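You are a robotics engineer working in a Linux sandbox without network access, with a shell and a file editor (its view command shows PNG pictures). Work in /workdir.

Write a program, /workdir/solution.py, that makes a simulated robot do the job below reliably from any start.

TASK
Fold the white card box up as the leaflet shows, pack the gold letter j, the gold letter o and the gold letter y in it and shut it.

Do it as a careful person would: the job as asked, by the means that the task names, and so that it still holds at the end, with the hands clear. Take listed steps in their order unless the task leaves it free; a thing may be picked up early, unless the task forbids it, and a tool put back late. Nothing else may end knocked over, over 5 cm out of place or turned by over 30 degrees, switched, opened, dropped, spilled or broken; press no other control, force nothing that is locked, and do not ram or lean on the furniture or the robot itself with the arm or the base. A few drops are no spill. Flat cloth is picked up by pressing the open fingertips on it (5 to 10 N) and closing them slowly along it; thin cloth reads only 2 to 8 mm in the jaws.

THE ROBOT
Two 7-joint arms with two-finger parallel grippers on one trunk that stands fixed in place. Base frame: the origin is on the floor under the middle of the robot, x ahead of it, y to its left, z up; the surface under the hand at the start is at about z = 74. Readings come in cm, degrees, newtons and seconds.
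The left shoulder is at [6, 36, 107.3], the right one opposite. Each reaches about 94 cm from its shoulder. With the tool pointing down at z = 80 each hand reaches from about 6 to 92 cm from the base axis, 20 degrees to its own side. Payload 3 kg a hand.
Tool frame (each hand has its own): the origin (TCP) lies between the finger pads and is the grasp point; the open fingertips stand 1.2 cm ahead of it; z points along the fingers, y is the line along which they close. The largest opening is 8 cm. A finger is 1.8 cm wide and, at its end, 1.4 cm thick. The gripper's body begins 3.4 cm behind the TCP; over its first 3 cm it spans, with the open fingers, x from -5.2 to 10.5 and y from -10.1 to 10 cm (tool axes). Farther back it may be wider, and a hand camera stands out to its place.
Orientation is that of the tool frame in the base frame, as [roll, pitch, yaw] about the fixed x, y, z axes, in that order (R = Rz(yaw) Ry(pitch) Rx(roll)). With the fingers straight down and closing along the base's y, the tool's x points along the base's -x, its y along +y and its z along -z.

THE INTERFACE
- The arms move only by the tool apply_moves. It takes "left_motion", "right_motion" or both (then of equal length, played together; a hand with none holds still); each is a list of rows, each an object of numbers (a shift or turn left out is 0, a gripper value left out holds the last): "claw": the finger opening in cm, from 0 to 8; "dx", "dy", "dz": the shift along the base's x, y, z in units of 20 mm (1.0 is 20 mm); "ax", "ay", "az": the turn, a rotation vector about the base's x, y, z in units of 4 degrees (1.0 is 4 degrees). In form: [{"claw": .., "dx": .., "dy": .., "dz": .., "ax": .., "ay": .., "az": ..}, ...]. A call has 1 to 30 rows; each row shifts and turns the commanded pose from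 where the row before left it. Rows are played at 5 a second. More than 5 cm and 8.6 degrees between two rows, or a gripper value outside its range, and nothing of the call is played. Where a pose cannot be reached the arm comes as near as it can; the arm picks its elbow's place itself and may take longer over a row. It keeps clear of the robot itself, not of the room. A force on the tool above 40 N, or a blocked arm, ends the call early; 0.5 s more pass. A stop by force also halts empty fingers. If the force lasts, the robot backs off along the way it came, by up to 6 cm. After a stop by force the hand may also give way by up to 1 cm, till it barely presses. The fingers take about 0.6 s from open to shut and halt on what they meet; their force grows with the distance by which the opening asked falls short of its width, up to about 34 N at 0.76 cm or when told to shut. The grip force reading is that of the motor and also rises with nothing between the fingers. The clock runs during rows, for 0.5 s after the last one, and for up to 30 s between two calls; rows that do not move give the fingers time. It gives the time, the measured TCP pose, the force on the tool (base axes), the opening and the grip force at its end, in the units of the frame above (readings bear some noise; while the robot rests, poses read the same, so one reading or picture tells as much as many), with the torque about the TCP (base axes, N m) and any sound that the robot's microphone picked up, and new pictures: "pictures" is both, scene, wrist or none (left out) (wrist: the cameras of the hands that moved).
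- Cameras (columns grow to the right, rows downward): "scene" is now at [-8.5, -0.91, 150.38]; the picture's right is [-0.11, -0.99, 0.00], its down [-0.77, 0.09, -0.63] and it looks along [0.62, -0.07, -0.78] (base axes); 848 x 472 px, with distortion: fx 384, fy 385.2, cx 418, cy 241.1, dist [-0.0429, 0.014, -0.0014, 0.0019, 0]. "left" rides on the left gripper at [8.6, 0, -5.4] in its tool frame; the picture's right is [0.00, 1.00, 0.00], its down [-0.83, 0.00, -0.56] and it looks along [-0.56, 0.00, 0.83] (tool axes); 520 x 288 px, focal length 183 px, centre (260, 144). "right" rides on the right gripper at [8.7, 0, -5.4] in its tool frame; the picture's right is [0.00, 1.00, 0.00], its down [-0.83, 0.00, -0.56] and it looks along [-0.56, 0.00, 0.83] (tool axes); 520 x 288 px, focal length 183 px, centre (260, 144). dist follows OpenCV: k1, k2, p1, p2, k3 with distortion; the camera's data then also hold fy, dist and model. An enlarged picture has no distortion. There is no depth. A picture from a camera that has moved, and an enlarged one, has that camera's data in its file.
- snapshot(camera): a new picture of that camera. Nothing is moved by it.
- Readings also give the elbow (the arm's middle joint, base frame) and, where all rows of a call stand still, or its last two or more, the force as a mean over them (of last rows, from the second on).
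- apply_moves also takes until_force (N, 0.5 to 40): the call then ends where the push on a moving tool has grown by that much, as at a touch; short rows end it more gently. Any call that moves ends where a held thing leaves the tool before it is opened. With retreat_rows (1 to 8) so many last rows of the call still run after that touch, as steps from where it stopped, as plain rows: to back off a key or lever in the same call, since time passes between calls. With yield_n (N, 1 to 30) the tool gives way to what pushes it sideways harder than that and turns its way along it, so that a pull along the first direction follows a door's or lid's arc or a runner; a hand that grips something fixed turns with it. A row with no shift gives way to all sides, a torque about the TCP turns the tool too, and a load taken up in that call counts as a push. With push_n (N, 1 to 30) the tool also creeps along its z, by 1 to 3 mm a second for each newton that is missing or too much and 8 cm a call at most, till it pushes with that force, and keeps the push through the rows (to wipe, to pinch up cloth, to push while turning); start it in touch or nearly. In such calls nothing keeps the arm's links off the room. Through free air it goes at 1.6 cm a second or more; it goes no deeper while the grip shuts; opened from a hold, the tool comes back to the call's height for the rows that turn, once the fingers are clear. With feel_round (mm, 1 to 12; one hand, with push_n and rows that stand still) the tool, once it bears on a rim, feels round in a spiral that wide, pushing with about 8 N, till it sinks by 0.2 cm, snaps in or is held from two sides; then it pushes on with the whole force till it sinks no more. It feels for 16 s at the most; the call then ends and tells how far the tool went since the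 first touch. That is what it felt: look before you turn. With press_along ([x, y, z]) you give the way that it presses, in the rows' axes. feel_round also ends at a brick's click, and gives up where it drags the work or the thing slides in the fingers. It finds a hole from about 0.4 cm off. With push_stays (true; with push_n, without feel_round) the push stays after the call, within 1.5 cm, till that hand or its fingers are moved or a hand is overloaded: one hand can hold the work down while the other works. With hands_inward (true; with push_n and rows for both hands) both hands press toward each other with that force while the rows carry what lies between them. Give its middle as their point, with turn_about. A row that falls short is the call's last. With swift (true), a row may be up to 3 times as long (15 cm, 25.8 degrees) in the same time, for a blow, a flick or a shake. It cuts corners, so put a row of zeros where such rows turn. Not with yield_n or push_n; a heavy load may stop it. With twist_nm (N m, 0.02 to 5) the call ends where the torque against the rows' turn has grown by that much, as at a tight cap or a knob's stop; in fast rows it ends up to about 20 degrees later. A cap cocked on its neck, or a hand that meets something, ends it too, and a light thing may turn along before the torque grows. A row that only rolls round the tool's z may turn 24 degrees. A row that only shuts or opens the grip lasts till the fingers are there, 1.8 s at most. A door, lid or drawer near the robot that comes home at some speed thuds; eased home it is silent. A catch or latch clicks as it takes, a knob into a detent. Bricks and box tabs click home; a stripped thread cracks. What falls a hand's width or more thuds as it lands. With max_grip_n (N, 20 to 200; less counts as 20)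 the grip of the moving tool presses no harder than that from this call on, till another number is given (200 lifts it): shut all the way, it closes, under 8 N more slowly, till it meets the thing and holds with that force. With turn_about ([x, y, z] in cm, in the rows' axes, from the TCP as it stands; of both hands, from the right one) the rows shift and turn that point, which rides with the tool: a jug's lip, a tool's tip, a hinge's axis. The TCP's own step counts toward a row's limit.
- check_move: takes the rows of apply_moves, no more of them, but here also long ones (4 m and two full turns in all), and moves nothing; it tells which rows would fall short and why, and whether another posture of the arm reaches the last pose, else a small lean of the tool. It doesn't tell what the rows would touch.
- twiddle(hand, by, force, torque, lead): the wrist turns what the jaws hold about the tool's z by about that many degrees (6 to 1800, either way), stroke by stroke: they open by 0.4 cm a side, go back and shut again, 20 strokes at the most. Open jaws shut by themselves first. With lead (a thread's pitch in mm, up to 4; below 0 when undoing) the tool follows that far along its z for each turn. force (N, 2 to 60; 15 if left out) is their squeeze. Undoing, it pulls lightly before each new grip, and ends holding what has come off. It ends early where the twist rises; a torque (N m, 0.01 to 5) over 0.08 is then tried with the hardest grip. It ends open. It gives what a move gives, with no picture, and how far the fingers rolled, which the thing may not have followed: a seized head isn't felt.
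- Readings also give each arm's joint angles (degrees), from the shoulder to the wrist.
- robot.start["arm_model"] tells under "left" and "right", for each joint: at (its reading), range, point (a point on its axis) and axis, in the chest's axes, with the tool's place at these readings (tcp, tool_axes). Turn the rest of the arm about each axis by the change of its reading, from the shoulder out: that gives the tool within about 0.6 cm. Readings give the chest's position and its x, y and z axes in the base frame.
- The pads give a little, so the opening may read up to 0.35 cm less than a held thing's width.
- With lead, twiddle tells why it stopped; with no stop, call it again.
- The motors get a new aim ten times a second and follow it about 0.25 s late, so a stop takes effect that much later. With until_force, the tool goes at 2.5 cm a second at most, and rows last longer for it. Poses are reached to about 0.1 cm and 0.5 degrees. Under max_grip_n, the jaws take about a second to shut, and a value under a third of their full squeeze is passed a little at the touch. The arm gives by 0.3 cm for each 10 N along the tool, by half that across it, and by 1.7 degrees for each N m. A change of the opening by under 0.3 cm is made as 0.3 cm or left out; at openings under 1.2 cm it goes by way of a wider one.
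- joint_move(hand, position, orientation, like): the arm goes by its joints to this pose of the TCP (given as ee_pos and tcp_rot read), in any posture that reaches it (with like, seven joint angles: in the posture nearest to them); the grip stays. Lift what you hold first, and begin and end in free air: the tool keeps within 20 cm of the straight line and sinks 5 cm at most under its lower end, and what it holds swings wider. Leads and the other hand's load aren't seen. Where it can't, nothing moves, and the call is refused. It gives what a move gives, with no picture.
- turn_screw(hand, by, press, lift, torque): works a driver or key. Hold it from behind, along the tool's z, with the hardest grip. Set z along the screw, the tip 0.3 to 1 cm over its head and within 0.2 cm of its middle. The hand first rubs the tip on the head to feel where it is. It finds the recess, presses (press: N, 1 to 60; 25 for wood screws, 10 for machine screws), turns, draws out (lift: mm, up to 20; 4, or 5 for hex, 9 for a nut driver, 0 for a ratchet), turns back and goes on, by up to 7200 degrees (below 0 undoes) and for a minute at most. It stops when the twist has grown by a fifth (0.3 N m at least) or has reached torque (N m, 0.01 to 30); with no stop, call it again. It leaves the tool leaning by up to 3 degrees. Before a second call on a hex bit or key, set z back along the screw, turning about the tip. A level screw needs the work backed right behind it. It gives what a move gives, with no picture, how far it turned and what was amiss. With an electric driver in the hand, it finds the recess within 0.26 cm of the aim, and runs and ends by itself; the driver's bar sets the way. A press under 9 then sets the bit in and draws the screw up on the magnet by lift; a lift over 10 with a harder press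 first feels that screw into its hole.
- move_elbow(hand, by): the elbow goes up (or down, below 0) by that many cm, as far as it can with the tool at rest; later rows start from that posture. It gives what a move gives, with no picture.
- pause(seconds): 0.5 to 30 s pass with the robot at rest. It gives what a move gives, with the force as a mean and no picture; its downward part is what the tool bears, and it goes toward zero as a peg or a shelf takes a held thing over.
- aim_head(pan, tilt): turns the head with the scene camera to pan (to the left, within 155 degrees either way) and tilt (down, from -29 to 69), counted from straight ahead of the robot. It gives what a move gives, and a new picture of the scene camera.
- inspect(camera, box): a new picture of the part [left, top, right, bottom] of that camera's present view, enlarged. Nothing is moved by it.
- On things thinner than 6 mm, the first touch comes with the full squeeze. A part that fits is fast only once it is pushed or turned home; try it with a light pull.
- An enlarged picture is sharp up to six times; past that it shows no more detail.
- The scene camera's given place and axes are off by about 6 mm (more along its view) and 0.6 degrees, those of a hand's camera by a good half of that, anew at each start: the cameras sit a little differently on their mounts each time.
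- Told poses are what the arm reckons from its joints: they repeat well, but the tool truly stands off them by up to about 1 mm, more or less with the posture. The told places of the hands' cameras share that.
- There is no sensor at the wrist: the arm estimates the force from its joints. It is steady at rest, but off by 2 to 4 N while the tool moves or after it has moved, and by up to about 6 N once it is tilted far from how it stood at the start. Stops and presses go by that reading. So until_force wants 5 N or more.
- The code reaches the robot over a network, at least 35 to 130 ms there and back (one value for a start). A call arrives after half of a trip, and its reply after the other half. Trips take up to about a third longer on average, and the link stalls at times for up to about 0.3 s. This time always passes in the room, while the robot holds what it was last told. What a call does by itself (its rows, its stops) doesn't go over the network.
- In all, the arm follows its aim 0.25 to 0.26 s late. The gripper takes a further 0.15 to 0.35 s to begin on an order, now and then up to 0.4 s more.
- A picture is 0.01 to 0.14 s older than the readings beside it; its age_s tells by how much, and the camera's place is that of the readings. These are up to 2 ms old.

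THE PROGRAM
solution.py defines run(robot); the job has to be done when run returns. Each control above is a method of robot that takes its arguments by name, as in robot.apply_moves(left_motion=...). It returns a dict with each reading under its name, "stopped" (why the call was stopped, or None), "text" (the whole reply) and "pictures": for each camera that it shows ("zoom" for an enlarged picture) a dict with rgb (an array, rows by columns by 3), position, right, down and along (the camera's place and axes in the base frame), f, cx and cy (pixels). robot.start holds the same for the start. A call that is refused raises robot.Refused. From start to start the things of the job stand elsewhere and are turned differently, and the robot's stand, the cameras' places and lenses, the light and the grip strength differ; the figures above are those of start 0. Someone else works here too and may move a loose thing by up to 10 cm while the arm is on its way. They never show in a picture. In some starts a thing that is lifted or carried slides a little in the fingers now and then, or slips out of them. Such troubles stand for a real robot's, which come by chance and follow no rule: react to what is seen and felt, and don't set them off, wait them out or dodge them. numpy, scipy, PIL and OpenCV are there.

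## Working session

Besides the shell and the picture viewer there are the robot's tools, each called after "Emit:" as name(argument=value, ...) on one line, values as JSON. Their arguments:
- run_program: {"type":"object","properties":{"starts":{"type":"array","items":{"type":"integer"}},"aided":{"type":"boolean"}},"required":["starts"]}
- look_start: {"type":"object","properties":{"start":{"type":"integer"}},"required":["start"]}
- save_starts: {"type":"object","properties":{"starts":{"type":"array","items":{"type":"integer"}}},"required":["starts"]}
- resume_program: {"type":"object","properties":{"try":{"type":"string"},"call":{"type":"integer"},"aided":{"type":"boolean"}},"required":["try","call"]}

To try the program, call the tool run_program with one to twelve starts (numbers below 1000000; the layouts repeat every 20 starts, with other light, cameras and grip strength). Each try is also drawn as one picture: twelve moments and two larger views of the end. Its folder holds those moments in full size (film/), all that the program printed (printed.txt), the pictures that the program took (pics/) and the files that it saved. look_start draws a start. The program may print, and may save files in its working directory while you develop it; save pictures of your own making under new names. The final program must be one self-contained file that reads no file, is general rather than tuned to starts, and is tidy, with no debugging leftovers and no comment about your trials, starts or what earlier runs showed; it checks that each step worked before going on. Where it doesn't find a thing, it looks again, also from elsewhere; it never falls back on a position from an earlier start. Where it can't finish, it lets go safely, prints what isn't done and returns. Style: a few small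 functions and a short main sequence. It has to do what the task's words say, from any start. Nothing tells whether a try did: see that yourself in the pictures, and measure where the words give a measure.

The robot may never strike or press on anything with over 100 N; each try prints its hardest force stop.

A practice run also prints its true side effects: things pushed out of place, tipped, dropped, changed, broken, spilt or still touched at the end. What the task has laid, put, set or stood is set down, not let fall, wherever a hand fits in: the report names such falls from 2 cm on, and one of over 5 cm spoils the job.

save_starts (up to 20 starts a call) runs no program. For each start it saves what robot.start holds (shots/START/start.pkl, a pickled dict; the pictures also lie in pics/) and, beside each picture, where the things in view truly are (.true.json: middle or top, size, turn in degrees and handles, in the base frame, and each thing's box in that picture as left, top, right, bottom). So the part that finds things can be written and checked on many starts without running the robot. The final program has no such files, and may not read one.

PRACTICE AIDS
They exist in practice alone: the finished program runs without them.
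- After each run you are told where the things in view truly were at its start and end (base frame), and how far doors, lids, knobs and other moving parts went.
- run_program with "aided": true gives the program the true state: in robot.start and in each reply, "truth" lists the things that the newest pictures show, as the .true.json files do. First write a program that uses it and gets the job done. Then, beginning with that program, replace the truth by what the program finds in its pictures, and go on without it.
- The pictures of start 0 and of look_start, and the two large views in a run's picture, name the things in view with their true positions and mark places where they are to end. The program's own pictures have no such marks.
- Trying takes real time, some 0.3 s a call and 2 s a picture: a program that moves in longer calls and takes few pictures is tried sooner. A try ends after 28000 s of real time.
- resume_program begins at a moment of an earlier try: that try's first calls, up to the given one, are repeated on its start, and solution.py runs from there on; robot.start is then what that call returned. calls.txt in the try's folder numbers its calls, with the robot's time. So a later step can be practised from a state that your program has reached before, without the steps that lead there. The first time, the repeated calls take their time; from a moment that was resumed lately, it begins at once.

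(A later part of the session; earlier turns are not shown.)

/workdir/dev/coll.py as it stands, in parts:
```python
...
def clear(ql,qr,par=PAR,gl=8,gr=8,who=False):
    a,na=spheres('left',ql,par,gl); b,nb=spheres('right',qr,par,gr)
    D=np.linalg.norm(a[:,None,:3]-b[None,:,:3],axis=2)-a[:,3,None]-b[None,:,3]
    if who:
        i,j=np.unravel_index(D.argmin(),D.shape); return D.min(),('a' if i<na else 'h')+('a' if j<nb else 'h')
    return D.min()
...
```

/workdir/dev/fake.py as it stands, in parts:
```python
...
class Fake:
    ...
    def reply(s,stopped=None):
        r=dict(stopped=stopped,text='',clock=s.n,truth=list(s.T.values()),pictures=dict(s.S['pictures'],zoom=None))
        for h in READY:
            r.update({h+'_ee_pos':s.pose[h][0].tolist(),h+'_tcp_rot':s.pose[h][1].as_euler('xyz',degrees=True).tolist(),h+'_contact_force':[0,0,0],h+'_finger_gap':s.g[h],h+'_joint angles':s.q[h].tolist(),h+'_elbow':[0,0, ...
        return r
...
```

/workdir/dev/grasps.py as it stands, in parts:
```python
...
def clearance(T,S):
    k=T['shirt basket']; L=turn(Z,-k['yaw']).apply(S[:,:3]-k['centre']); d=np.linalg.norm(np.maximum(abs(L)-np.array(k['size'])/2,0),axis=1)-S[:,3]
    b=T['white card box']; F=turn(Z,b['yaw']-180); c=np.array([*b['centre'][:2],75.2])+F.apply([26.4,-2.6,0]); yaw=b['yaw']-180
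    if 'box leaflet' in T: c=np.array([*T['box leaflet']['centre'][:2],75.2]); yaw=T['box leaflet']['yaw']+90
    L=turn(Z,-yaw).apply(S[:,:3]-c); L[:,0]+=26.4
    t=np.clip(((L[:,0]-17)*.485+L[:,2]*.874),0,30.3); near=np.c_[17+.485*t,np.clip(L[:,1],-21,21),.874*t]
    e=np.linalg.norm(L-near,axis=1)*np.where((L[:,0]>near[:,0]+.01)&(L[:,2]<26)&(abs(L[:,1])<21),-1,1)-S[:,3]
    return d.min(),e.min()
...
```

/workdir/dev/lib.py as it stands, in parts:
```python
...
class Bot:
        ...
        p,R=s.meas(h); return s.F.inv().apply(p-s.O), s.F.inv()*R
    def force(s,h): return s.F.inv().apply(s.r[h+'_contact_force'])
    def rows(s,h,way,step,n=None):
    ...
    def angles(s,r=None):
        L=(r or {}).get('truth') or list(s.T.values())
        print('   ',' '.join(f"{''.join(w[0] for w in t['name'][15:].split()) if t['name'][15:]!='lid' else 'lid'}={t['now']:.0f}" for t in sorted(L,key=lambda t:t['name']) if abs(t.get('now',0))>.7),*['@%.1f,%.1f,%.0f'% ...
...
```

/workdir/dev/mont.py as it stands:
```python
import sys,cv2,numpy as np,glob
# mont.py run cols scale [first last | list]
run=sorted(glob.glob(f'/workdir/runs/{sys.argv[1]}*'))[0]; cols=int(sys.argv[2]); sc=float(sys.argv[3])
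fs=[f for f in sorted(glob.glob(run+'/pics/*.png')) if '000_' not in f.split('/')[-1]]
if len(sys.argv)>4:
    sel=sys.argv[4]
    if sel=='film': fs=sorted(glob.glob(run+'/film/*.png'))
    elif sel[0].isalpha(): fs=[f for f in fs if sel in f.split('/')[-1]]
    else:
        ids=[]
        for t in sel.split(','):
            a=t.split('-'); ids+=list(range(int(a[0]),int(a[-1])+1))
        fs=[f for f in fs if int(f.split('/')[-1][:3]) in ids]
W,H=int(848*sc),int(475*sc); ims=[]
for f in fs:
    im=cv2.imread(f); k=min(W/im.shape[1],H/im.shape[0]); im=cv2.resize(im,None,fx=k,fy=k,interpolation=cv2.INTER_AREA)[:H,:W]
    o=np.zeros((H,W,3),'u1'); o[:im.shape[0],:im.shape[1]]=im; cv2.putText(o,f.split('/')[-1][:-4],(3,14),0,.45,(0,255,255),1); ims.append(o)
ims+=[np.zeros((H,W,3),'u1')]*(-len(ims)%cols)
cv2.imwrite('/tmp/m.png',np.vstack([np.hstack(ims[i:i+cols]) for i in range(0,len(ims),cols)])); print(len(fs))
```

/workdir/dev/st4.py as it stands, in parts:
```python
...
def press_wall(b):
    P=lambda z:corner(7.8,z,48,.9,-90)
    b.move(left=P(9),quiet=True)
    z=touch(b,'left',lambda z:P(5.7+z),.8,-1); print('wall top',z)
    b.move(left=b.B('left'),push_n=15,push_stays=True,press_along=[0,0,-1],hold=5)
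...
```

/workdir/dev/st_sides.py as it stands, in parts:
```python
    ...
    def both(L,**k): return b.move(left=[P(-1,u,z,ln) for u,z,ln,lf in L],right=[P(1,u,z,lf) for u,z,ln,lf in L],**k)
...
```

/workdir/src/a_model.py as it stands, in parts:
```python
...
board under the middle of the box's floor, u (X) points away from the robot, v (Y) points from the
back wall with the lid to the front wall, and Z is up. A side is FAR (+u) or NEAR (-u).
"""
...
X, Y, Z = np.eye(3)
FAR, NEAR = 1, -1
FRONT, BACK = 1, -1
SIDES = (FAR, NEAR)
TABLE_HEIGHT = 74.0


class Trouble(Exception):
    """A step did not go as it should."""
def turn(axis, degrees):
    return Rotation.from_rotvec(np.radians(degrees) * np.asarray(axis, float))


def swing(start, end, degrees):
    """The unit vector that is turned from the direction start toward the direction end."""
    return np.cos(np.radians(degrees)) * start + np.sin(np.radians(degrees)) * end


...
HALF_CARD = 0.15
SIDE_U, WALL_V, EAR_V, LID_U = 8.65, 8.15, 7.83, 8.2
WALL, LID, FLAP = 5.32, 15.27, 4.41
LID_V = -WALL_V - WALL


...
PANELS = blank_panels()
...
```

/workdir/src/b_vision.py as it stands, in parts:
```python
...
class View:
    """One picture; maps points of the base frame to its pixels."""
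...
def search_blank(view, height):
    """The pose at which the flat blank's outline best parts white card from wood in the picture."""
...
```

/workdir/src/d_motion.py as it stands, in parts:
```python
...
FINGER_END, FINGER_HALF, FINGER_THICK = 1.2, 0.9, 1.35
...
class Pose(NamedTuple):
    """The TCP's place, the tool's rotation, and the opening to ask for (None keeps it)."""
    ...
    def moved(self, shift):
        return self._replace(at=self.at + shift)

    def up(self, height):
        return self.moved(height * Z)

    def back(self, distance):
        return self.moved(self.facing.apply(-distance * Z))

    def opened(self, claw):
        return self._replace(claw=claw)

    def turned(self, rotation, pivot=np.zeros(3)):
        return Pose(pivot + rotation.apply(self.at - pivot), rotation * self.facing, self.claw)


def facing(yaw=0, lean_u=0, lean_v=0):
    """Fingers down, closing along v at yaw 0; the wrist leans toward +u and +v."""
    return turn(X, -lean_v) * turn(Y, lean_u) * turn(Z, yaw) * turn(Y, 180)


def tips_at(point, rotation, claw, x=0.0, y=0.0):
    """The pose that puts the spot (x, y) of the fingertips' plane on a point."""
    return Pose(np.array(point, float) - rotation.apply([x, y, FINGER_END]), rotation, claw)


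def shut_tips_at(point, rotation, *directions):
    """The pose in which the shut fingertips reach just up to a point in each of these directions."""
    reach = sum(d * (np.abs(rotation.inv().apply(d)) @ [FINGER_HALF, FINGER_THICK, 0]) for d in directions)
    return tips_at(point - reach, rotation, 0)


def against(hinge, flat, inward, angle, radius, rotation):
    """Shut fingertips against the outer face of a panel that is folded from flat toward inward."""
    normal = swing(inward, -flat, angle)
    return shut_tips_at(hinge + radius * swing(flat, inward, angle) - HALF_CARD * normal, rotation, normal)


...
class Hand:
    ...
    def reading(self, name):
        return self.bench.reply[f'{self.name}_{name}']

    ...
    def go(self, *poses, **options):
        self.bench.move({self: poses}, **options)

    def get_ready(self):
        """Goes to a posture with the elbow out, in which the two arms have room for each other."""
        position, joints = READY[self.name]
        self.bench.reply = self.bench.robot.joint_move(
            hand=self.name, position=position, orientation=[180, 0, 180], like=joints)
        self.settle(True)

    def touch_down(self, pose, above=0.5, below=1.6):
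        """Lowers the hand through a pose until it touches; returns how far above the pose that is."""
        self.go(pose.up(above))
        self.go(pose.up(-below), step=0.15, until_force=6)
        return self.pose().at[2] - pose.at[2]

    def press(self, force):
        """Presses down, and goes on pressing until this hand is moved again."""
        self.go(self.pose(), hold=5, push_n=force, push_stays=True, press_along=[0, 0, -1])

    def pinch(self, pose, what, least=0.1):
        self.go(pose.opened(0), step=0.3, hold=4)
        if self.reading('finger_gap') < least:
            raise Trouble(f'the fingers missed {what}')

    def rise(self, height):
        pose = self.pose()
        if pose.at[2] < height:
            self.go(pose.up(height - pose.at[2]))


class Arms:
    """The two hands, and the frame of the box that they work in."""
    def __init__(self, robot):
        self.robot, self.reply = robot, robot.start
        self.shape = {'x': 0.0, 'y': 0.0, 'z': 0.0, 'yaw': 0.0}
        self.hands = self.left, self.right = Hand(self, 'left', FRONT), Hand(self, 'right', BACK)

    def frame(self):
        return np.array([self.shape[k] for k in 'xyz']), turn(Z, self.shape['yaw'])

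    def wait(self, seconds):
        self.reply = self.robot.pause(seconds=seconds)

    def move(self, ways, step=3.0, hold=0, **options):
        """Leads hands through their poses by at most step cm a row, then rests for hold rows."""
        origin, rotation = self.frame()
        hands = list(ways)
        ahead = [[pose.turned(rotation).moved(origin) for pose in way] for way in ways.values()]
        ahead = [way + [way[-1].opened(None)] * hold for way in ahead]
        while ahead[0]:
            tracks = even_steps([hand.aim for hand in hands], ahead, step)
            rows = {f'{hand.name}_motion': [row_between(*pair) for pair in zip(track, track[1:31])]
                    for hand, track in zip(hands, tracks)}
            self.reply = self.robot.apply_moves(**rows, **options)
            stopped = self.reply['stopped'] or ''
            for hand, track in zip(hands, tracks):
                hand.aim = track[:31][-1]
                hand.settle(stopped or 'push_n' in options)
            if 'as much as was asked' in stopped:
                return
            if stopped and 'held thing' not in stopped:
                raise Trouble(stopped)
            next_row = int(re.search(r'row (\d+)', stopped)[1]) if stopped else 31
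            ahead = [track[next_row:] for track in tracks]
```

View /tmp/m.png

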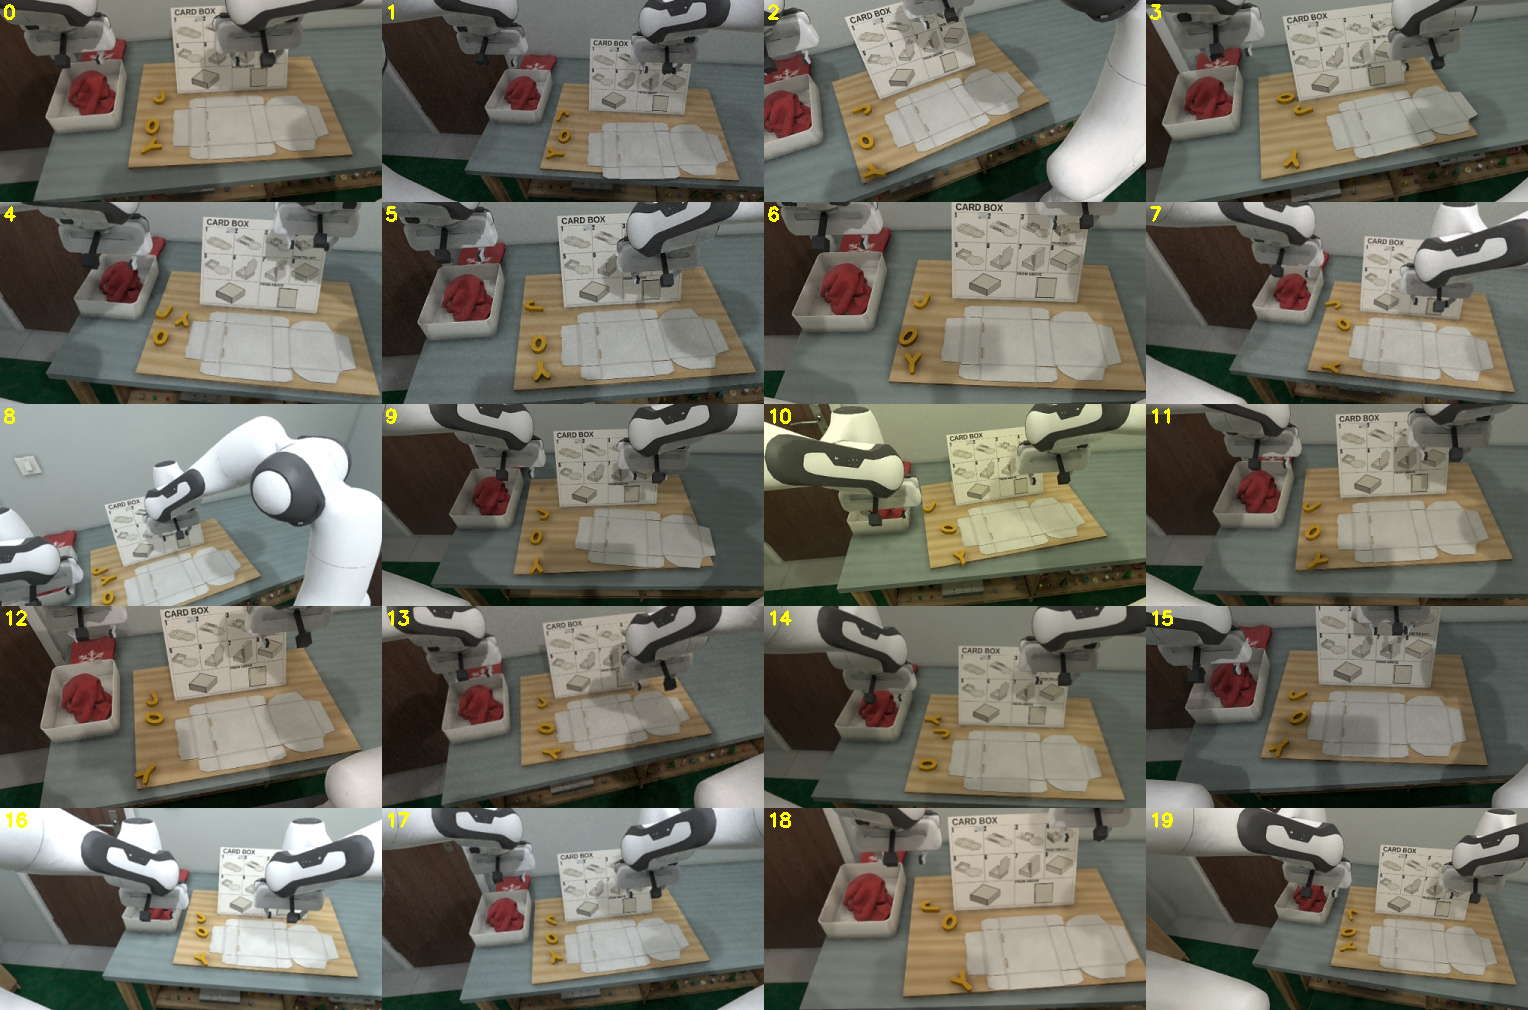

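```bash
cd /workdir
cat > src/e_bench.py <<'E'
class Bench(Arms):
    """The arms together with what the cameras tell of the box: its pose and fold angles."""

    def views(self):
        return [View(camera, picture) for camera, picture in self.reply['pictures'].items()]

    def park(self, yaw=90, u=0):
        """Lifts both hands to where their cameras overlook the box, and returns their views."""
        for hand in self.hands:
            hand.rise(12)
        self.move({self.left: [Pose(np.array([u, 13, 22]), facing(-yaw, 0, 8), 8)],
                   self.right: [Pose(np.array([u, -21, 24]), facing(yaw, 0, -8), 8)]}, hold=2, pictures='wrist')
        return self.views()

    def search(self):
        """Finds the box roughly with the head camera, turning the head until it is seen."""
        for hand in (self.right, self.left):
            hand.get_ready()
        for pan in (-10, -40, 20):
            self.reply = self.robot.aim_head(pan=pan, tilt=52)
            view, = self.views()
            score, shape = search_blank(view, self.shape['z'])
            if score > 0.1:
                self.shape, _ = fit([view], {**self.shape, **shape}, {'x': 2, 'y': 2, 'yaw': 3}, (1.2, 0.6, 0.4))
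                return
        raise Trouble('the box is nowhere to be seen')

    def survey(self):
        """Feels the height of the flat blank, then fits its pose and the hand cameras' mounts."""
        self.search()
        floor = tips_at([0, -3, 2 * HALF_CARD], facing(), 0)
        self.shape['z'] += self.right.touch_down(floor, above=4, below=3) - 0.07
        views = self.park(0, -4) + self.park(180, 4) + self.park()
        mounts = {(hand.name, i): 0.3 for hand in self.hands for i in range(6)}
        self.shape, count = fit(views, self.shape, {'x': 2, 'y': 2, 'yaw': 2, **mounts}, (2, 1.2, 0.8, 0.4, 0.25, 0.2))
        return count

    def look(self, *hinges):
        """Updates the box's pose and fold angles; the hinges named may have turned by any angle."""
        views = self.park()
        self.shape, count = fit(views, self.shape, {'x': 0.5, 'y': 0.5, 'yaw': 2})

    def let_go(self):
        for hand in self.hands:
            hand.go(hand.pose().opened(min(hand.reading('finger_gap') + 2.5, 8)), hold=2)
            hand.go(hand.pose().back(7))


E
cat > src/f_fold.py <<'E'
# ---------------------------------------------------------------- walls

def pin(hand, u, v, rotation):
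    """Holds the blank down with the open fingertips."""
    pose = tips_at([u, v, 2 * HALF_CARD], rotation, 8, x=FINGER_HALF)
    hand.go(pose.up(7))
    hand.touch_down(pose, below=0.9)
    hand.press(25)


def peel(hand, hinge, out, length, rotation, start, end):
    """Lifts a panel by friction: a fingertip pushes lightly on its edge and follows its arc."""
    def at(offset):
        return shut_tips_at(hinge + offset, rotation, -out, -Z)

    beside = at((length + 0.7) * out)
    hand.go(beside.up(7), beside.up(2))
    board = max(hand.touch_down(beside) + 0.06, -0.6)
    edge = length * swing(out, Z, start)
    touching = at(edge @ out * out + board * Z)
    hand.go(beside.up(board))
    hand.go(touching.moved(-0.8 * out), step=0.1, until_force=7)
    error = (hand.pose().at - touching.at) @ out * out + (board - edge[2]) * Z
    hand.go(*[at(error + (length - 0.2) * swing(out, Z, a)) for a in np.linspace(start, end, end // 6 + 1)],
            step=0.6, hold=1)
    hand.go(at((length + 1) * swing(out, Z, end)), at((length + 1) * (out + Z)), step=2)


def pull_closer(bench, distance):
    """Draws the blank toward the robot by its far edge, to make room in front of the leaflet."""
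    hand = bench.right
    behind = tips_at([14.7, -3, 0], facing(0, -10), 8, x=FINGER_HALF)
    hand.go(behind.up(7))
    behind = behind.up(hand.touch_down(behind) + 0.04)
    end = behind.moved(-distance * X)
    hand.go(behind, end.moved(-0.7 * X), end, end.up(2), step=0.4)
    bench.slid(-distance * X)


def lift_side(bench, side):
    if side == FAR:
        pin(bench.left, -8, 5.5, facing(-90, 0, 20))
    else:
        bench.right.go(Pose(np.array([-11, -8, 14]), facing(20, 12), 0))
        pin(bench.left, 3.5, 6, facing(-110, 0, 15))
    peel(bench.right, np.array([side * SIDE_U, 3, 0]), side * X, SIDE, facing(15, -6 * side), bench.angle(('side', side)), 60)


def stand_side(bench, side):
    """Folds a lifted side far past upright and holds it there, so that it springs back to upright."""
    def rotation(angle):
        return facing(10, side * (angle / 20 - 7), -8)

    def under(u, z, angle):
        return shut_tips_at(np.array([side * u, 2, z]), rotation(angle), -side * X, -Z)

    def behind(angle):
        return against(np.array([side * SIDE_U, 2, HALF_CARD]), side * X, Z, angle, 3.8, rotation(angle))

    hand = bench.right
    pin(bench.left, 0, 17, facing(-90, 0, 18))
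    hand.go(under(14.6, 10, 0), under(14.6, 1.3, 0))
    hand.go(under(13.4, 1.4, 0), under(12.7, 2.4, 20), under(11.4, 3.6, 40), under(10.1, 4.2, 60),
            *map(behind, (95, 110, 125, 135)), behind(147).up(-0.4), step=0.7, hold=3)
    bench.wait(6)
    hand.go(behind(120), behind(95).up(0.5), under(10.5, 7.5, 50), step=1.5)


def across(hand, lean_u=0):
    """Fingers closing along u, with the wrist leaning away from the other hand."""
    return facing(-90, lean_u, 22) if hand.end == FRONT else facing(90, lean_u, -12)


def hold_side(hand, side):
    """Pinches a side wall near this hand's end of the box and presses it on the board."""
    pose = Pose(np.array([side * SIDE_U, hand.end * 4.5, 4.2]), across(hand), 4)
    outside = pose.moved(0.8 * side * X)
    hand.go(outside.up(6), outside)
    hand.pinch(pose, 'the side wall')
    hand.press(18)


def release_side(hand, side):
    pose = hand.pose().opened(4)
    hand.go(pose, pose.moved(0.8 * side * X), hold=1)
    hand.rise(10)


def fold_ear(bench, side, end):
    folder, holder = bench.hands[::end]

    def behind(angle):
        return against(np.array([side * SIDE_U, end * EAR_V, 3.7]), end * Y, -side * X, angle, 3.9,
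                       across(folder, -8 * side))

    hold_side(holder, side)
    folder.go(behind(-18).up(5), behind(-18))
    folder.go(*map(behind, np.linspace(-5, 150, 10)), step=1, hold=4)
    bench.wait(4)
    folder.go(*map(behind, (110, 80, 60)), behind(60).up(5), step=2)
    release_side(holder, side)


def lift_inner_wall(bench):
    hold_side(bench.right, FAR)
    peel(bench.left, np.array([1.5, 13.8, 0]), Y, 5.45, facing(-15, 0, -4), bench.angle('front', 'rim', 'inner'), 84)
    release_side(bench.right, FAR)


def raise_front_wall(bench):
    """Pushes the inner wall upright, pinches it and carries the front wall up by it."""
    def at(v, z):
        return Pose(np.array([0, v, z]), facing(), 4)

    def carried(angle):
        return at(WALL_V, 4.3).moved(WALL * swing(Y, Z, angle)).opened(0)

    hand = bench.left
    hold_side(bench.right, FAR)
    hand.go(at(17.6, 9))
    hand.go(at(17.6, 3.4), at(16.6, 3.4), at(14.8, 5), at(12.4, 5), at(12.4, 4.3), carried(0).opened(1.5), step=1)
    hand.pinch(carried(0), 'the inner wall')
    hand.go(*map(carried, np.linspace(10, 88, 8)), step=0.7, hold=12)
    hand.go(*map(carried, (75, 60, 52)), carried(52).opened(3), step=1, hold=1)
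    hand.rise(14)
    release_side(bench.right, FAR)


def lock_front_wall(bench):
    """Rolls the inner wall over with the open fingers, then squeezes it till its tabs click home."""
    def at(v, z, lean, gap):
        return tips_at([-4.2, v, z], facing(0, 0, lean), gap, y=gap / 2)

    hand = bench.left
    hold_side(bench.right, FAR)
    hand.go(at(19, 12, 28, 4.8))
    hand.go(at(19, 4.6, 28, 4.8), at(14, 3.7, 38, 4.8), at(11, 3.4, 40, 4.8), at(8.45, 3.6, 40, 4.8), step=1, hold=3)
    hand.go(at(8.45, 3.2, 30, 4.5), at(8.45, 3, 20, 4.2), at(8.45, 2.8, 10, 3.8), at(8.45, 2.4, 5, 3.2), step=1, hold=3)
    hand.go(at(8.45, 1.3, 4, 3.2), at(8.4, 1.3, 4, 2.2), step=1, hold=3)
    for squeeze in (at(8.35, 1.3, 4, 1.6), at(8.35, 1.4, -3, 1), at(8.45, 1.5, -10, 1.1)):
        hand.go(squeeze.opened(0), step=1, hold=3)
    hand.go(squeeze.opened(2.5), at(8.3, 3, 0, 0.9).opened(2.5), hold=1)
    hand.rise(10)
    release_side(bench.right, FAR)


# ---------------------------------------------------------------- lid

def hold_front(hand):
    pose = Pose(np.array([-4.2, 7.85, 4.2]), facing(0, -12), 3)
    hand.go(pose.up(6), pose)
    hand.pinch(pose, 'the front wall', least=0.5)
    return pose.opened(0)


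def release_front(hand):
    hand.go(hand.pose().opened(3), hold=2)
    hand.rise(10)


def press_front(hand):
    """Presses on the front wall's top from outside, leaving room for the lid."""
    pose = tips_at([0, 7.8, 5.7], facing(-90, 0, 48), 8, x=FINGER_HALF)
    hand.go(pose.up(4))
    hand.touch_down(pose, above=0.8, below=1)
    hand.press(15)


def lid_axes(bench):
    """The middle of the lid's hinge, the direction along the lid, and that of its inner face."""
    hinge = BACK_HINGE + WALL * swing(-Y, Z, bench.angle('back'))
    slope = bench.angle('back', 'lid')
    return hinge, swing(-Y, Z, slope), swing(Z, Y, slope)


def on_flap(hinge, slope, claw=0):
    """Fingers on both faces of the flap, when it rises at this slope from its hinge."""
    return Pose(hinge + 5 * X + 2.9 * swing(-Y, Z, slope), facing(0, 0, slope - 90), claw)


def carrying_lid(angle, slope):
    """The flap's pinch with the back wall and the lid raised in line to an angle."""
    return on_flap(BACK_HINGE + (WALL + LID - min(angle / 120, 0.25)) * swing(-Y, Z, angle), slope)


def pinch_flap(hand, hinge, slope):
    pose = on_flap(hinge, slope, 7)
    hand.go(pose.back(6).up(6), pose.back(6))
    hand.go(pose, step=1.5)
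    hand.pinch(pose, 'the flap')


def release_flap(hand, pose):
    hand.go(pose, pose.opened(7), step=2, hold=1)
    hand.go(pose.opened(7).back(7))


def take_flap(bench):
    """Pinches the flap; where it lies too low for that, the left hand tilts the box to offer it."""
    hinge, along, _ = lid_axes(bench)
    hinge, slope = hinge + LID * along, bench.angle('back', 'lid', 'flap')
    held = hold_front(bench.left)
    if slope < 20:
        pivot, tilt = 8.3 * Y, turn(X, -12)
        hinge = pivot + tilt.apply(hinge - pivot)
        bench.left.go(held.turned(turn(X, -6), pivot), held.turned(tilt, pivot), step=0.7)
        pinch_flap(bench.right, hinge, 32)
        bench.move({bench.left: [held], bench.right: [carrying_lid(20, 36)]}, step=0.4)
    else:
        pinch_flap(bench.right, hinge, max(slope + 5, 32))
    bench.left.press(18)


def raise_lid(bench):
    def carried(angle):
        return carrying_lid(angle, min(angle + 12, 90))

    take_flap(bench)
    bench.right.go(*map(carried, np.linspace(30, 98, 13)), step=2, hold=12)
    bench.right.go(*map(carried, np.linspace(98, 58, 6)), step=2)
    release_flap(bench.right, carried(58))
    release_front(bench.left)


def fold_wing(bench, side):
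    """Takes a wing of the raised lid between the fingers and turns it about its hinge."""
    hinge, along, inward = lid_axes(bench)

    def on_wing(angle, claw=0):
        out = swing(side * X, inward, angle)
        x, z = swing(-out, along, 26), -swing(along, out, 26)
        return Pose(hinge + side * LID_U * X + 11.5 * along + 2.8 * out,
                    Rotation.from_matrix(np.c_[x, np.cross(z, x), z]), claw)

    hand = bench.right
    hold_front(bench.left)
    bench.left.press(18)
    around = on_wing(35, 8).moved(-1.3 * swing(inward, -side * X, 35))
    hand.go(on_wing(80, 8).moved(7 * along).up(3), around.moved(7 * along))
    hand.go(around, on_wing(35, 5), step=1.5)
    hand.pinch(on_wing(35), 'the wing')
    hand.go(*map(on_wing, np.linspace(45, 103, 7)), step=1, hold=8)
    hand.go(on_wing(90), on_wing(75), on_wing(70, 4), step=2, hold=1)
    hand.go(on_wing(80, 4).moved(7 * along).up(3), step=2)
    release_front(bench.left)


def fold_flap(bench):
    take_flap(bench)
    bench.right.go(*[carrying_lid(*pair) for pair in ((28, 52), (15, 70), (12, 90), (12, 110), (12, 127))],
                   step=1, hold=15)
    release_flap(bench.right, carrying_lid(12, 85))
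    release_front(bench.left)


def crease_wing(bench, side):
    """One finger holds the lid on the board while the other sweeps the wing down onto it."""
    def at(inset, slope, gap, lean):
        spot = BACK_HINGE + side * (LID_U - inset) * X + 16 * swing(-Y, Z, slope) + HALF_CARD * Z
        return tips_at(spot, facing(90, -side * lean, slope / 3), gap, y=side * (gap / 2 + FINGER_THICK))

    hand = bench.right
    hold_front(bench.left)
    bench.left.press(18)
    slopes = np.linspace(bench.angle('back', 'lid') + 8, 0, 5)
    hand.go(at(5, slopes[0], 8, 6).up(8), *[at(5, slope, 8, 6).up(0.8) for slope in slopes], step=2)
    depth = hand.touch_down(at(6.2, 0, 8, 6)) - 0.55
    for stage in (((7, 12), (6, 17), (5, 20)), ((4, 20), (3, 20), (2.4, 20))):
        hand.go(*[at(6.2, 0, *pair).up(depth) for pair in stage], step=0.25, hold=2)
    bench.wait(5)
    hand.go(at(6.2, 0, 2.4, 20).up(0.6), at(6.2, 0, 5, 20).up(0.6), at(5, 0, 8, 10).up(0.6), step=1, hold=1)
    hand.rise(12)
    release_front(bench.left)


def raise_folded_lid(bench):
    def carried(angle):
        return carrying_lid(angle, min(angle + 64, 140))

    hinge, along, _ = lid_axes(bench)
    press_front(bench.left)
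    pinch_flap(bench.right, hinge + LID * along, bench.angle('back', 'lid', 'flap') + 4)
    bench.right.go(*map(carried, np.linspace(bench.angle('back', 'lid') + 8, 92, 12)), step=2, hold=20)
    bench.right.go(carried(75), carried(65), step=2)
    release_flap(bench.right, carried(55))


def behind_lid(opening):
    """Open fingertips on the lid's back, near its hinge, when it stands open by this angle."""
    spot = LID_HINGE + 3.5 * swing(Y, Z, opening) + HALF_CARD * swing(Z, -Y, opening)
    return tips_at(spot, facing(90, 0, -45), 8, x=-FINGER_HALF if opening > 45 else FINGER_HALF)


def swing_lid_over(hand):
    """Reaches under the raised lid, pushes it upright and then tips it over the box."""
    def at(point):
        return tips_at(point, facing(90, 0, -45), 8, x=-FINGER_HALF)

    hand.go(at([0, -38, 20]), at([0, -36, 10]), at([0, -26, 7]))
    hand.go(*[at(-WALL_V * Y + 17.6 * swing(-Y, Z, angle)) for angle in np.linspace(26, 90, 9)], step=1.5)
    hand.go(at([0, -8.3, 7.3]), step=1, hold=10)
    hand.go(*map(behind_lid, (90, 75, 60, 50, 42, 33)), step=0.4, hold=2)


def shut_lid(bench):
    """The right hand lowers the lid while the left one steers the flap in; then it is pressed home."""
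    left, right = bench.hands

    def on_flap_face(opening, angle, radius=3.6):
        along = swing(Y, Z, opening)
        return against(LID_HINGE + LID * along, along, swing(-Z, Y, opening), angle, radius, across(left)).opened(8)

    def above(v, z, lean=22):
        return tips_at([0, v, z], facing(-90, 0, lean), 8, x=FINGER_HALF)

    press_front(left)
    swing_lid_over(right)
    left.go(above(8.3, 6.3, 48), above(13, 7, 48), above(13, 14, 30))
    right.go(behind_lid(24), step=0.3)
    left.go(*[on_flap_face(24, angle) for angle in (40, 60, 75, 90, 100, 108)], step=0.8, hold=1)
    bench.move({left: [on_flap_face(18, 108), on_flap_face(13, 104, 2.5)],
                right: [behind_lid(18), behind_lid(13)]}, step=0.4, hold=1)
    left.go(above(10, 7), above(10, 11), above(5.5, 11))
    left.go(above(5.5, 5.2), step=0.3, until_force=15)
    right.rise(13)


E
cat > src/h_main.py <<'E'
# ---------------------------------------------------------------- the job

def fold(bench, what, action, hinges, least, *args):
    """Repeats a folding action until the cameras see its hinges turned by least degrees in all."""
    for _ in range(TRIES):
        try:
            action(bench, *args)
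        except Trouble as trouble:
            print(f'While trying to {what}: {trouble}')
            bench.let_go()
        bench.look(*hinges)
        if bench.angle(*hinges) >= least:
            return
    raise Trouble(f'could not {what}')


def fold_walls(bench):
    front = ['front', 'rim', 'inner']
    for side in (FAR, NEAR):
        fold(bench, 'lift a side', lift_side, [('side', side)], 20, side)
    for side in (NEAR, FAR):
        fold(bench, 'stand a side up', stand_side, [('side', side)], 78, side)
    for side in (NEAR, FAR):
        for end in (FRONT, BACK):
            fold(bench, 'fold an ear in', fold_ear, [('ear', side, end)], 80, side, end)
    fold(bench, 'lift the inner wall', lift_inner_wall, front, 30)
    fold(bench, 'raise the front wall', raise_front_wall, front, 60)
    fold(bench, 'lock the front wall', lock_front_wall, front, 255)


def fold_lid(bench):
    fold(bench, 'raise the lid', raise_lid, ['back', 'lid'], 28)
    for side in (FAR, NEAR):
        fold(bench, 'fold a wing', fold_wing, [('wing', side)], 40, side)
    fold(bench, 'fold the flap', fold_flap, ['flap'], 50)
    for side in (FAR, NEAR):
        fold(bench, 'crease a wing', crease_wing, [('wing', side)], 83, side)


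def shut(bench):
    fold(bench, 'raise the lid again', raise_folded_lid, ['back', 'lid'], 26)
    fold(bench, 'shut the lid', shut_lid, ['back', 'lid'], 175)


def run(robot):
    bench = Bench(robot)
    try:
        bench.survey()
        if bench.shape['x'] > 51:
            pull_closer(bench, min(bench.shape['x'] - 50, 5))
            bench.look()
        fold_walls(bench)
        fold_lid(bench)
        shut(bench)
    except Trouble as trouble:
        print(f'Not finished: {trouble}')
        bench.let_go()
E
python3 - <<'E'
import re
p='/workdir/src/a_model.py'; s=open(p).read()
s=s.replace("WALL, LID, FLAP = 5.32, 15.27, 4.41\nLID_V = -WALL_V - WALL\n","SIDE, WALL, LID, FLAP = 5.35, 5.32, 15.27, 4.41\nLID_V = -WALL_V - WALL\nBACK_HINGE = np.array([0, -WALL_V, HALF_CARD])\nLID_HINGE = BACK_HINGE + WALL * Z\n")
s=s.replace("TABLE_HEIGHT = 74.0\n","TABLE_HEIGHT = 74.0\nTRIES = 3\n")
open(p,'w').write(s)
p='/workdir/src/d_motion.py'; s=open(p).read()
s=s.replace("'z': 0.0, 'yaw'","'z': TABLE_HEIGHT + 1, 'yaw'")
open(p,'w').write(s)
p='/workdir/src/e_bench.py'; s=open(p).read()
s=s.replace("    def views(self):",'''    def angle(self, *hinges):
        return sum(self.shape.get(name, 0.0) for name in hinges)

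    def slid(self, shift, yaw=0):
        """Notes that the box was slid and turned."""
        origin, rotation = self.frame()
        x, y, _ = origin + rotation.apply(shift)
        self.shape.update(x=x, y=y, yaw=self.shape['yaw'] + yaw)

    def views(self):''')
open(p,'w').write(s)
E
cat > dev/debug.py <<'E'


# ================= dev only
import pickle, time, os, sys, inspect as _inspect
NAMES = {'front wall': 'front', 'wall top': 'rim', 'inner wall': 'inner', 'back wall': 'back', 'lid': 'lid', 'lid flap': 'flap'}
for _w, _s in (('left', 1), ('right', -1)):
    NAMES.update({f'{_w} side': ('side', _s), f'{_w} lid wing': ('wing', _s), f'{_w} front ear': ('ear', _s, 1), f'{_w} back ear': ('ear', _s, -1)})
TRUE, THINGS, LOG = {}, {}, dict(n=0, calls=0, fmax={}, notes=[])
def short(k): return k if isinstance(k, str) else k[0][0] + ('F' if k[1] > 0 else 'N') + ('' if len(k) < 3 else 'f' if k[2] > 0 else 'b')
def note_truth(reply):
    for t in reply.get('truth') or []:
        THINGS[t['name']] = t
        if t['name'] == 'white card box': TRUE.update(x=t['centre'][0], y=t['centre'][1], z=75.2, yaw=t['yaw'] % 360 - 180)
        elif t['name'][15:] in NAMES and t['name'].startswith('white card box'): TRUE[NAMES[t['name'][15:]]] = t['now']
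class Spy:
    def __init__(s, robot): s.robot = robot; s.start = robot.start; s.Refused = robot.Refused; note_truth(s.start)
    def __getattr__(s, k):
        f = getattr(s.robot, k)
        def call(**kw):
            r = f(**kw); LOG['calls'] += 1; note_truth(r)
            fr = [x for x in _inspect.stack(0) if x.function not in ('call', 'move', 'go', '_move', 'touch_down', 'press', 'pinch', 'rise', 'wait')]
            tag = f'{fr[0].function}:{fr[0].lineno}'
            if k == 'apply_moves':
                for h in ('left', 'right'):
                    F = np.linalg.norm(r[h + '_contact_force'])
                    if h + '_motion' in kw and 'push_n' not in kw and F > LOG['fmax'].get(h, (12,))[0]: LOG['fmax'][h] = (round(F), tag)
                for l in r['text'].split('\n'):
                    if 'out of reach' in l: LOG['notes'].append(tag + ' ' + l[:5] + ' ' + l[l.find('can:') + 4:][:110])
                    if l.startswith('heard'): LOG['notes'].append(tag + ' ' + l)
                if r['stopped'] and 'as was asked' not in r['stopped']: LOG['notes'].append(tag + ' ' + r['stopped'][:62])
                with open('trace.txt', 'a') as o:
                    print(LOG['calls'], tag, *[f"{h[0]} {np.round(r[h+'_ee_pos'],2)} F{np.round(r[h+'_contact_force']).astype(int)} g{r[h+'_finger_gap']} q{np.round(r[h+'_joint angles']).astype(int)}" for h in ('left', 'right') if h + '_motion' in kw], file=o)
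            return r
        return call
_init, _look, _survey, _fit = Arms.__init__, Bench.look, Bench.survey, fit
def _i(s, robot): _init(s, Spy(robot))
Arms.__init__ = _i
def report(s, tag, prior, hinges, views):
    LOG['n'] += 1
    pickle.dump(dict(tag=tag, prior=prior, hinges=hinges, views=[(v.camera, v.picture) for v in views], true=dict(TRUE), shape=dict(s.shape)), open('look%02d.pkl' % LOG['n'], 'wb'))
    line = f"{LOG['calls']} t{s.reply['clock']:.0f} {tag}"
    if TRUE:
        d = turn(Z, -prior['yaw']).apply([TRUE['x'] - prior['x'], TRUE['y'] - prior['y'], 0])
        line += ' ' + ' '.join(f'{short(k)}={TRUE.get(k, 0):.0f}' for k in hinges) + f" mv {d[0]:.1f},{d[1]:.1f},{TRUE['yaw'] - prior['yaw']:.0f} err " + ' '.join('%.2f' % (s.shape[k] - TRUE[k]) for k in ('x', 'y')) + ' %.1f' % (s.shape['yaw'] - TRUE['yaw'])
        if not CHEAT: line += ' ' + ' '.join(f'{short(k)}:{s.shape.get(k, 0):.0f}/{TRUE[k]:.0f}' for k in PANELS if k in TRUE and abs(s.shape.get(k, 0) - TRUE[k]) > 5)
    else: line += ' ' + ' '.join(f'{short(k)}~{s.shape.get(k, 0):.0f}' for k in hinges) + ' @%.1f,%.1f,%.1f' % tuple(s.shape[k] for k in ('x', 'y', 'yaw'))
    print(line, *[f'{h[0]}F{f}@{t}' for h, (f, t) in LOG['fmax'].items()], *LOG['notes'], flush=True); LOG['fmax'].clear(); LOG['notes'].clear()
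    if CHEAT and TRUE:
        s.shape.update({k: v for k, v in TRUE.items() if k in PANELS})
        if max(abs(s.shape[k] - TRUE[k]) for k in 'xy') > .15 or abs(s.shape['yaw'] - TRUE['yaw']) > .9: s.shape.update({k: TRUE[k] for k in ('x', 'y', 'yaw')})
def _l(s, *hinges):
    prior = dict(s.shape); tag = ([x.frame.f_locals['action'].__name__ for x in _inspect.stack(0) if 'action' in x.frame.f_locals] + ['look'])[0]
    r = _look(s, *hinges); report(s, tag, prior, hinges, s.views()); return r
Bench.look = _l
def _f(views, shape, *a, **k):
    if len(views) > 3: LOG['cal'] = (views, dict(shape))
    return _fit(views, shape, *a, **k)
fit = _f
def _s(s):
    r = _survey(s); report(s, 'survey z%.2f n%s' % (s.shape['z'], r), LOG['cal'][1], [], LOG['cal'][0]); return r
Bench.survey = _s
E
cat > dev/build.sh <<'E'
#!/bin/bash
# build.sh final | build.sh CHEAT(0/1) [extra file]
cd /workdir
if [ "$1" = final ]; then cat src/*.py > solution.py; else { cat src/*.py dev/debug.py; echo "CHEAT = $1"; [ -n "$2" ] && cat "$2"; } > solution.py; fi
python3 -m pyflakes solution.py 2>/dev/null | head; python3 -c "import ast;ast.parse(open('solution.py').read())"
E
chmod +x dev/build.sh; dev/build.sh 1
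```

```text
(no output)
```

Emit:
run_program(starts=[0], aided=true)

```text
start 0: the program ran to its end; ended at 641 s after 279 calls; force stops 0; side effects: none; picture: runs/060_start0/film.png
truly, at the start (base frame, cm): white card box middle [56.5, -11.9, 75.3], turned 177.0 degrees; gold letter j middle [72.7, 12.4, 76.0], turned -86.0 degrees; white card box inside top [56.5, -12.1, 75.5], turned 177.0 degrees; gold letter o middle [58.1, 14.6, 76.0], turned -97.0 degrees; gold letter y middle [49.2, 15.1, 76.0], turned -148.0 degrees; white card box right side middle [45.2, -11.4, 75.3], turned to -0.0 degrees (shut 90.0, open 0.0); white card box right back ear middle [44.7, -22.1, 75.3], turned to 0.0 degrees (shut 90.0, open 0.0); white card box back wall middle [56.0, -22.7, 75.3], turned to -0.0 degrees (shut 90.0, open 0.0); red t-shirt middle [76.0, 37.5, 77.6], its own corners (two of the hem, then the upper outer ends) [[75.6, 45.4, 74.5], [76.4, 38.2, 74.5], [66.2, 32.6, 74.5], [83.7, 43.0, 74.5]], the middle of its top edge [73.7, 29.1, 74.9], 20% lying open; shirt basket middle [75.1, 37.8, 78.0], turned -180.0 degrees; white card box right front ear middle [45.7, -0.6, 75.3], turned to -0.0 degrees (shut 90.0, open 0.0); white card box right lid wing middle [45.3, -32.9, 75.3], turned to 0.0 degrees (shut 90.0, open 0.0); white card box front wall middle [57.0, -1.1, 75.3], turned to -0.0 degrees (shut 90.0, open 0.0); white card box lid middle [55.5, -33.0, 75.3], turned to 0.0 degrees (shut 90.0, open 0.0); white card box left side middle [67.8, -12.5, 75.3], turned to -0.0 degrees (shut 90.0, open 0.0); packing board middle [67.2, -15.1, 74.6], turned -93.0 degrees
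truly, at the end (base frame, cm): gold letter j middle [72.7, 12.4, 76.0], turned -86.0 degrees; gold letter o middle [58.1, 14.5, 76.0], turned -97.0 degrees; gold letter y middle [49.2, 15.1, 76.0], turned -148.0 degrees; white card box wall top middle [52.6, -4.2, 80.7], turned to 83.1 degrees (shut 90.0, open 0.0); white card box front wall middle [52.6, -3.9, 78.0], turned to 89.5 degrees (shut 90.0, open 0.0); white card box inner wall middle [52.6, -4.6, 78.1], turned to 96.0 degrees (shut 90.0, open 0.0); white card box lid flap middle [52.6, -5.0, 78.0], turned to 85.8 degrees (shut 90.0, open 0.0); white card box lid middle [52.9, -12.7, 80.4], turned to 94.0 degrees (shut 90.0, open 0.0); white card box right lid wing middle [44.7, -12.8, 78.4], turned to 88.0 degrees (shut 90.0, open 0.0); white card box left side middle [61.6, -11.7, 78.0], turned to 89.7 degrees (shut 90.0, open 0.0); white card box right side middle [44.2, -12.4, 78.0], turned to 89.5 degrees (shut 90.0, open 0.0); white card box back wall middle [53.2, -20.3, 78.0], turned to 87.7 degrees (shut 90.0, open 0.0); packing board middle [67.2, -15.1, 74.6], turned -93.0 degrees; box leaflet middle [82.9, -15.9, 88.5], turned -93.0 degrees
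truly, parts that move: white card box right side turns from 90 (shut) to 0 (open) degrees: -0 at the start, -1.3 to 144.3 on the way, 89.5 at the end; white card box right back ear turns from 90 (shut) to 0 (open) degrees: 0 at the start, -18.2 to 152 on the way, 89.7 at the end; white card box back wall turns from 90 (shut) to 0 (open) degrees: -0 at the start, -2.5 to 90.7 on the way, 87.7 at the end; white card box right front ear turns from 90 (shut) to 0 (open) degrees: -0 at the start, -18 to 149.4 on the way, 89.6 at the end; white card box right lid wing turns from 90 (shut) to 0 (open) degrees: 0 at the start, 0 to 147.5 on the way, 88 at the end; white card box front wall turns from 90 (shut) to 0 (open) degrees: -0 at the start, -0.1 to 90.5 on the way, 89.5 at the end; white card box lid turns from 90 (shut) to 0 (open) degrees: 0 at the start, -1.1 to 94 on the way, 94 at the end; white card box left side turns from 90 (shut) to 0 (open) degrees: -0 at the start, -0 to 144.8 on the way, 89.7 at the end
9 t29 survey z75.22 n1222  mv 0.6,1.1,-0 err 0.11 0.04 0.4
15 t46 look  mv -0.0,-0.1,-0 err 0.09 0.08 0.6
29 t73 lift_side sF=26 mv -0.2,-0.2,-1 err 0.12 0.12 0.6
44 t101 lift_side sN=27 mv -0.1,-0.0,0 err 0.09 0.07 -0.2
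55 t130 stand_side sN=84 mv 0.3,-0.1,1 err 0.08 0.08 -0.3 rF16@stand_side:529
66 t160 stand_side sF=85 mv -0.2,-0.1,-1 err 0.11 0.01 0.4 rF14@stand_side:529
78 t187 fold_ear eNf=87 mv -0.0,0.2,1 err 0.17 0.02 -0.1
90 t214 fold_ear eNb=88 mv 0.1,-0.1,0 err 0.10 0.13 -0.1
102 t241 fold_ear eFf=87 mv -0.1,-0.2,0 err 0.13 0.09 0.5
114 t268 fold_ear eFb=87 mv 0.1,-0.2,-1 err 0.10 0.08 0.4
129 t296 lift_inner_wall front=0 rim=28 inner=5 mv -0.1,-0.2,1 err 0.13 -0.10 0.1
142 t328 raise_front_wall front=45 rim=32 inner=3 mv -0.0,0.1,-0 err 0.09 -0.12 0.6
159 t362 lock_front_wall front=90 rim=79 inner=100 mv 0.1,0.1,0 err -0.30 0.01 1.2 lock_front_wall:607 heard: click, click
176 t400 raise_lid back=36 lid=5 mv 0.1,-0.1,0 err 0.09 -0.03 -0.0
189 t430 fold_wing wF=54 mv -0.1,-0.2,0 err 0.08 0.18 0.1
202 t460 fold_wing wN=54 mv -0.0,-0.1,0 err 0.07 0.10 0.0
216 t494 fold_flap flap=64 mv -0.1,-0.1,-0 err 0.13 0.07 -0.4
232 t529 crease_wing wF=87 mv -0.2,-0.4,-1 err 0.08 0.18 0.7 rF15@crease_wing:735
248 t564 crease_wing wN=86 mv 0.2,-0.1,1 err 0.18 -0.11 0.3 rF22@crease_wing:735
262 t598 raise_folded_lid back=28 lid=5 mv 0.1,-0.0,0 err 0.15 -0.05 0.8
279 t641 shut_lid back=88 lid=94 mv -0.0,0.7,0 err 0.43 -0.04 0.5
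```

```bash
cd /workdir
ls runs/060_start0 | tr '\n' ' '; python3 dev/mont.py 060 3 .6 film
```

```text
calls.txt film film.png look01.pkl look02.pkl look03.pkl look04.pkl look05.pkl look06.pkl look07.pkl look08.pkl look09.pkl look10.pkl look11.pkl look12.pkl look13.pkl look14.pkl look15.pkl look16.pkl look17.pkl look18.pkl look19.pkl look20.pkl look21.pkl pics printed.txt solution.py trace.txt 12
```

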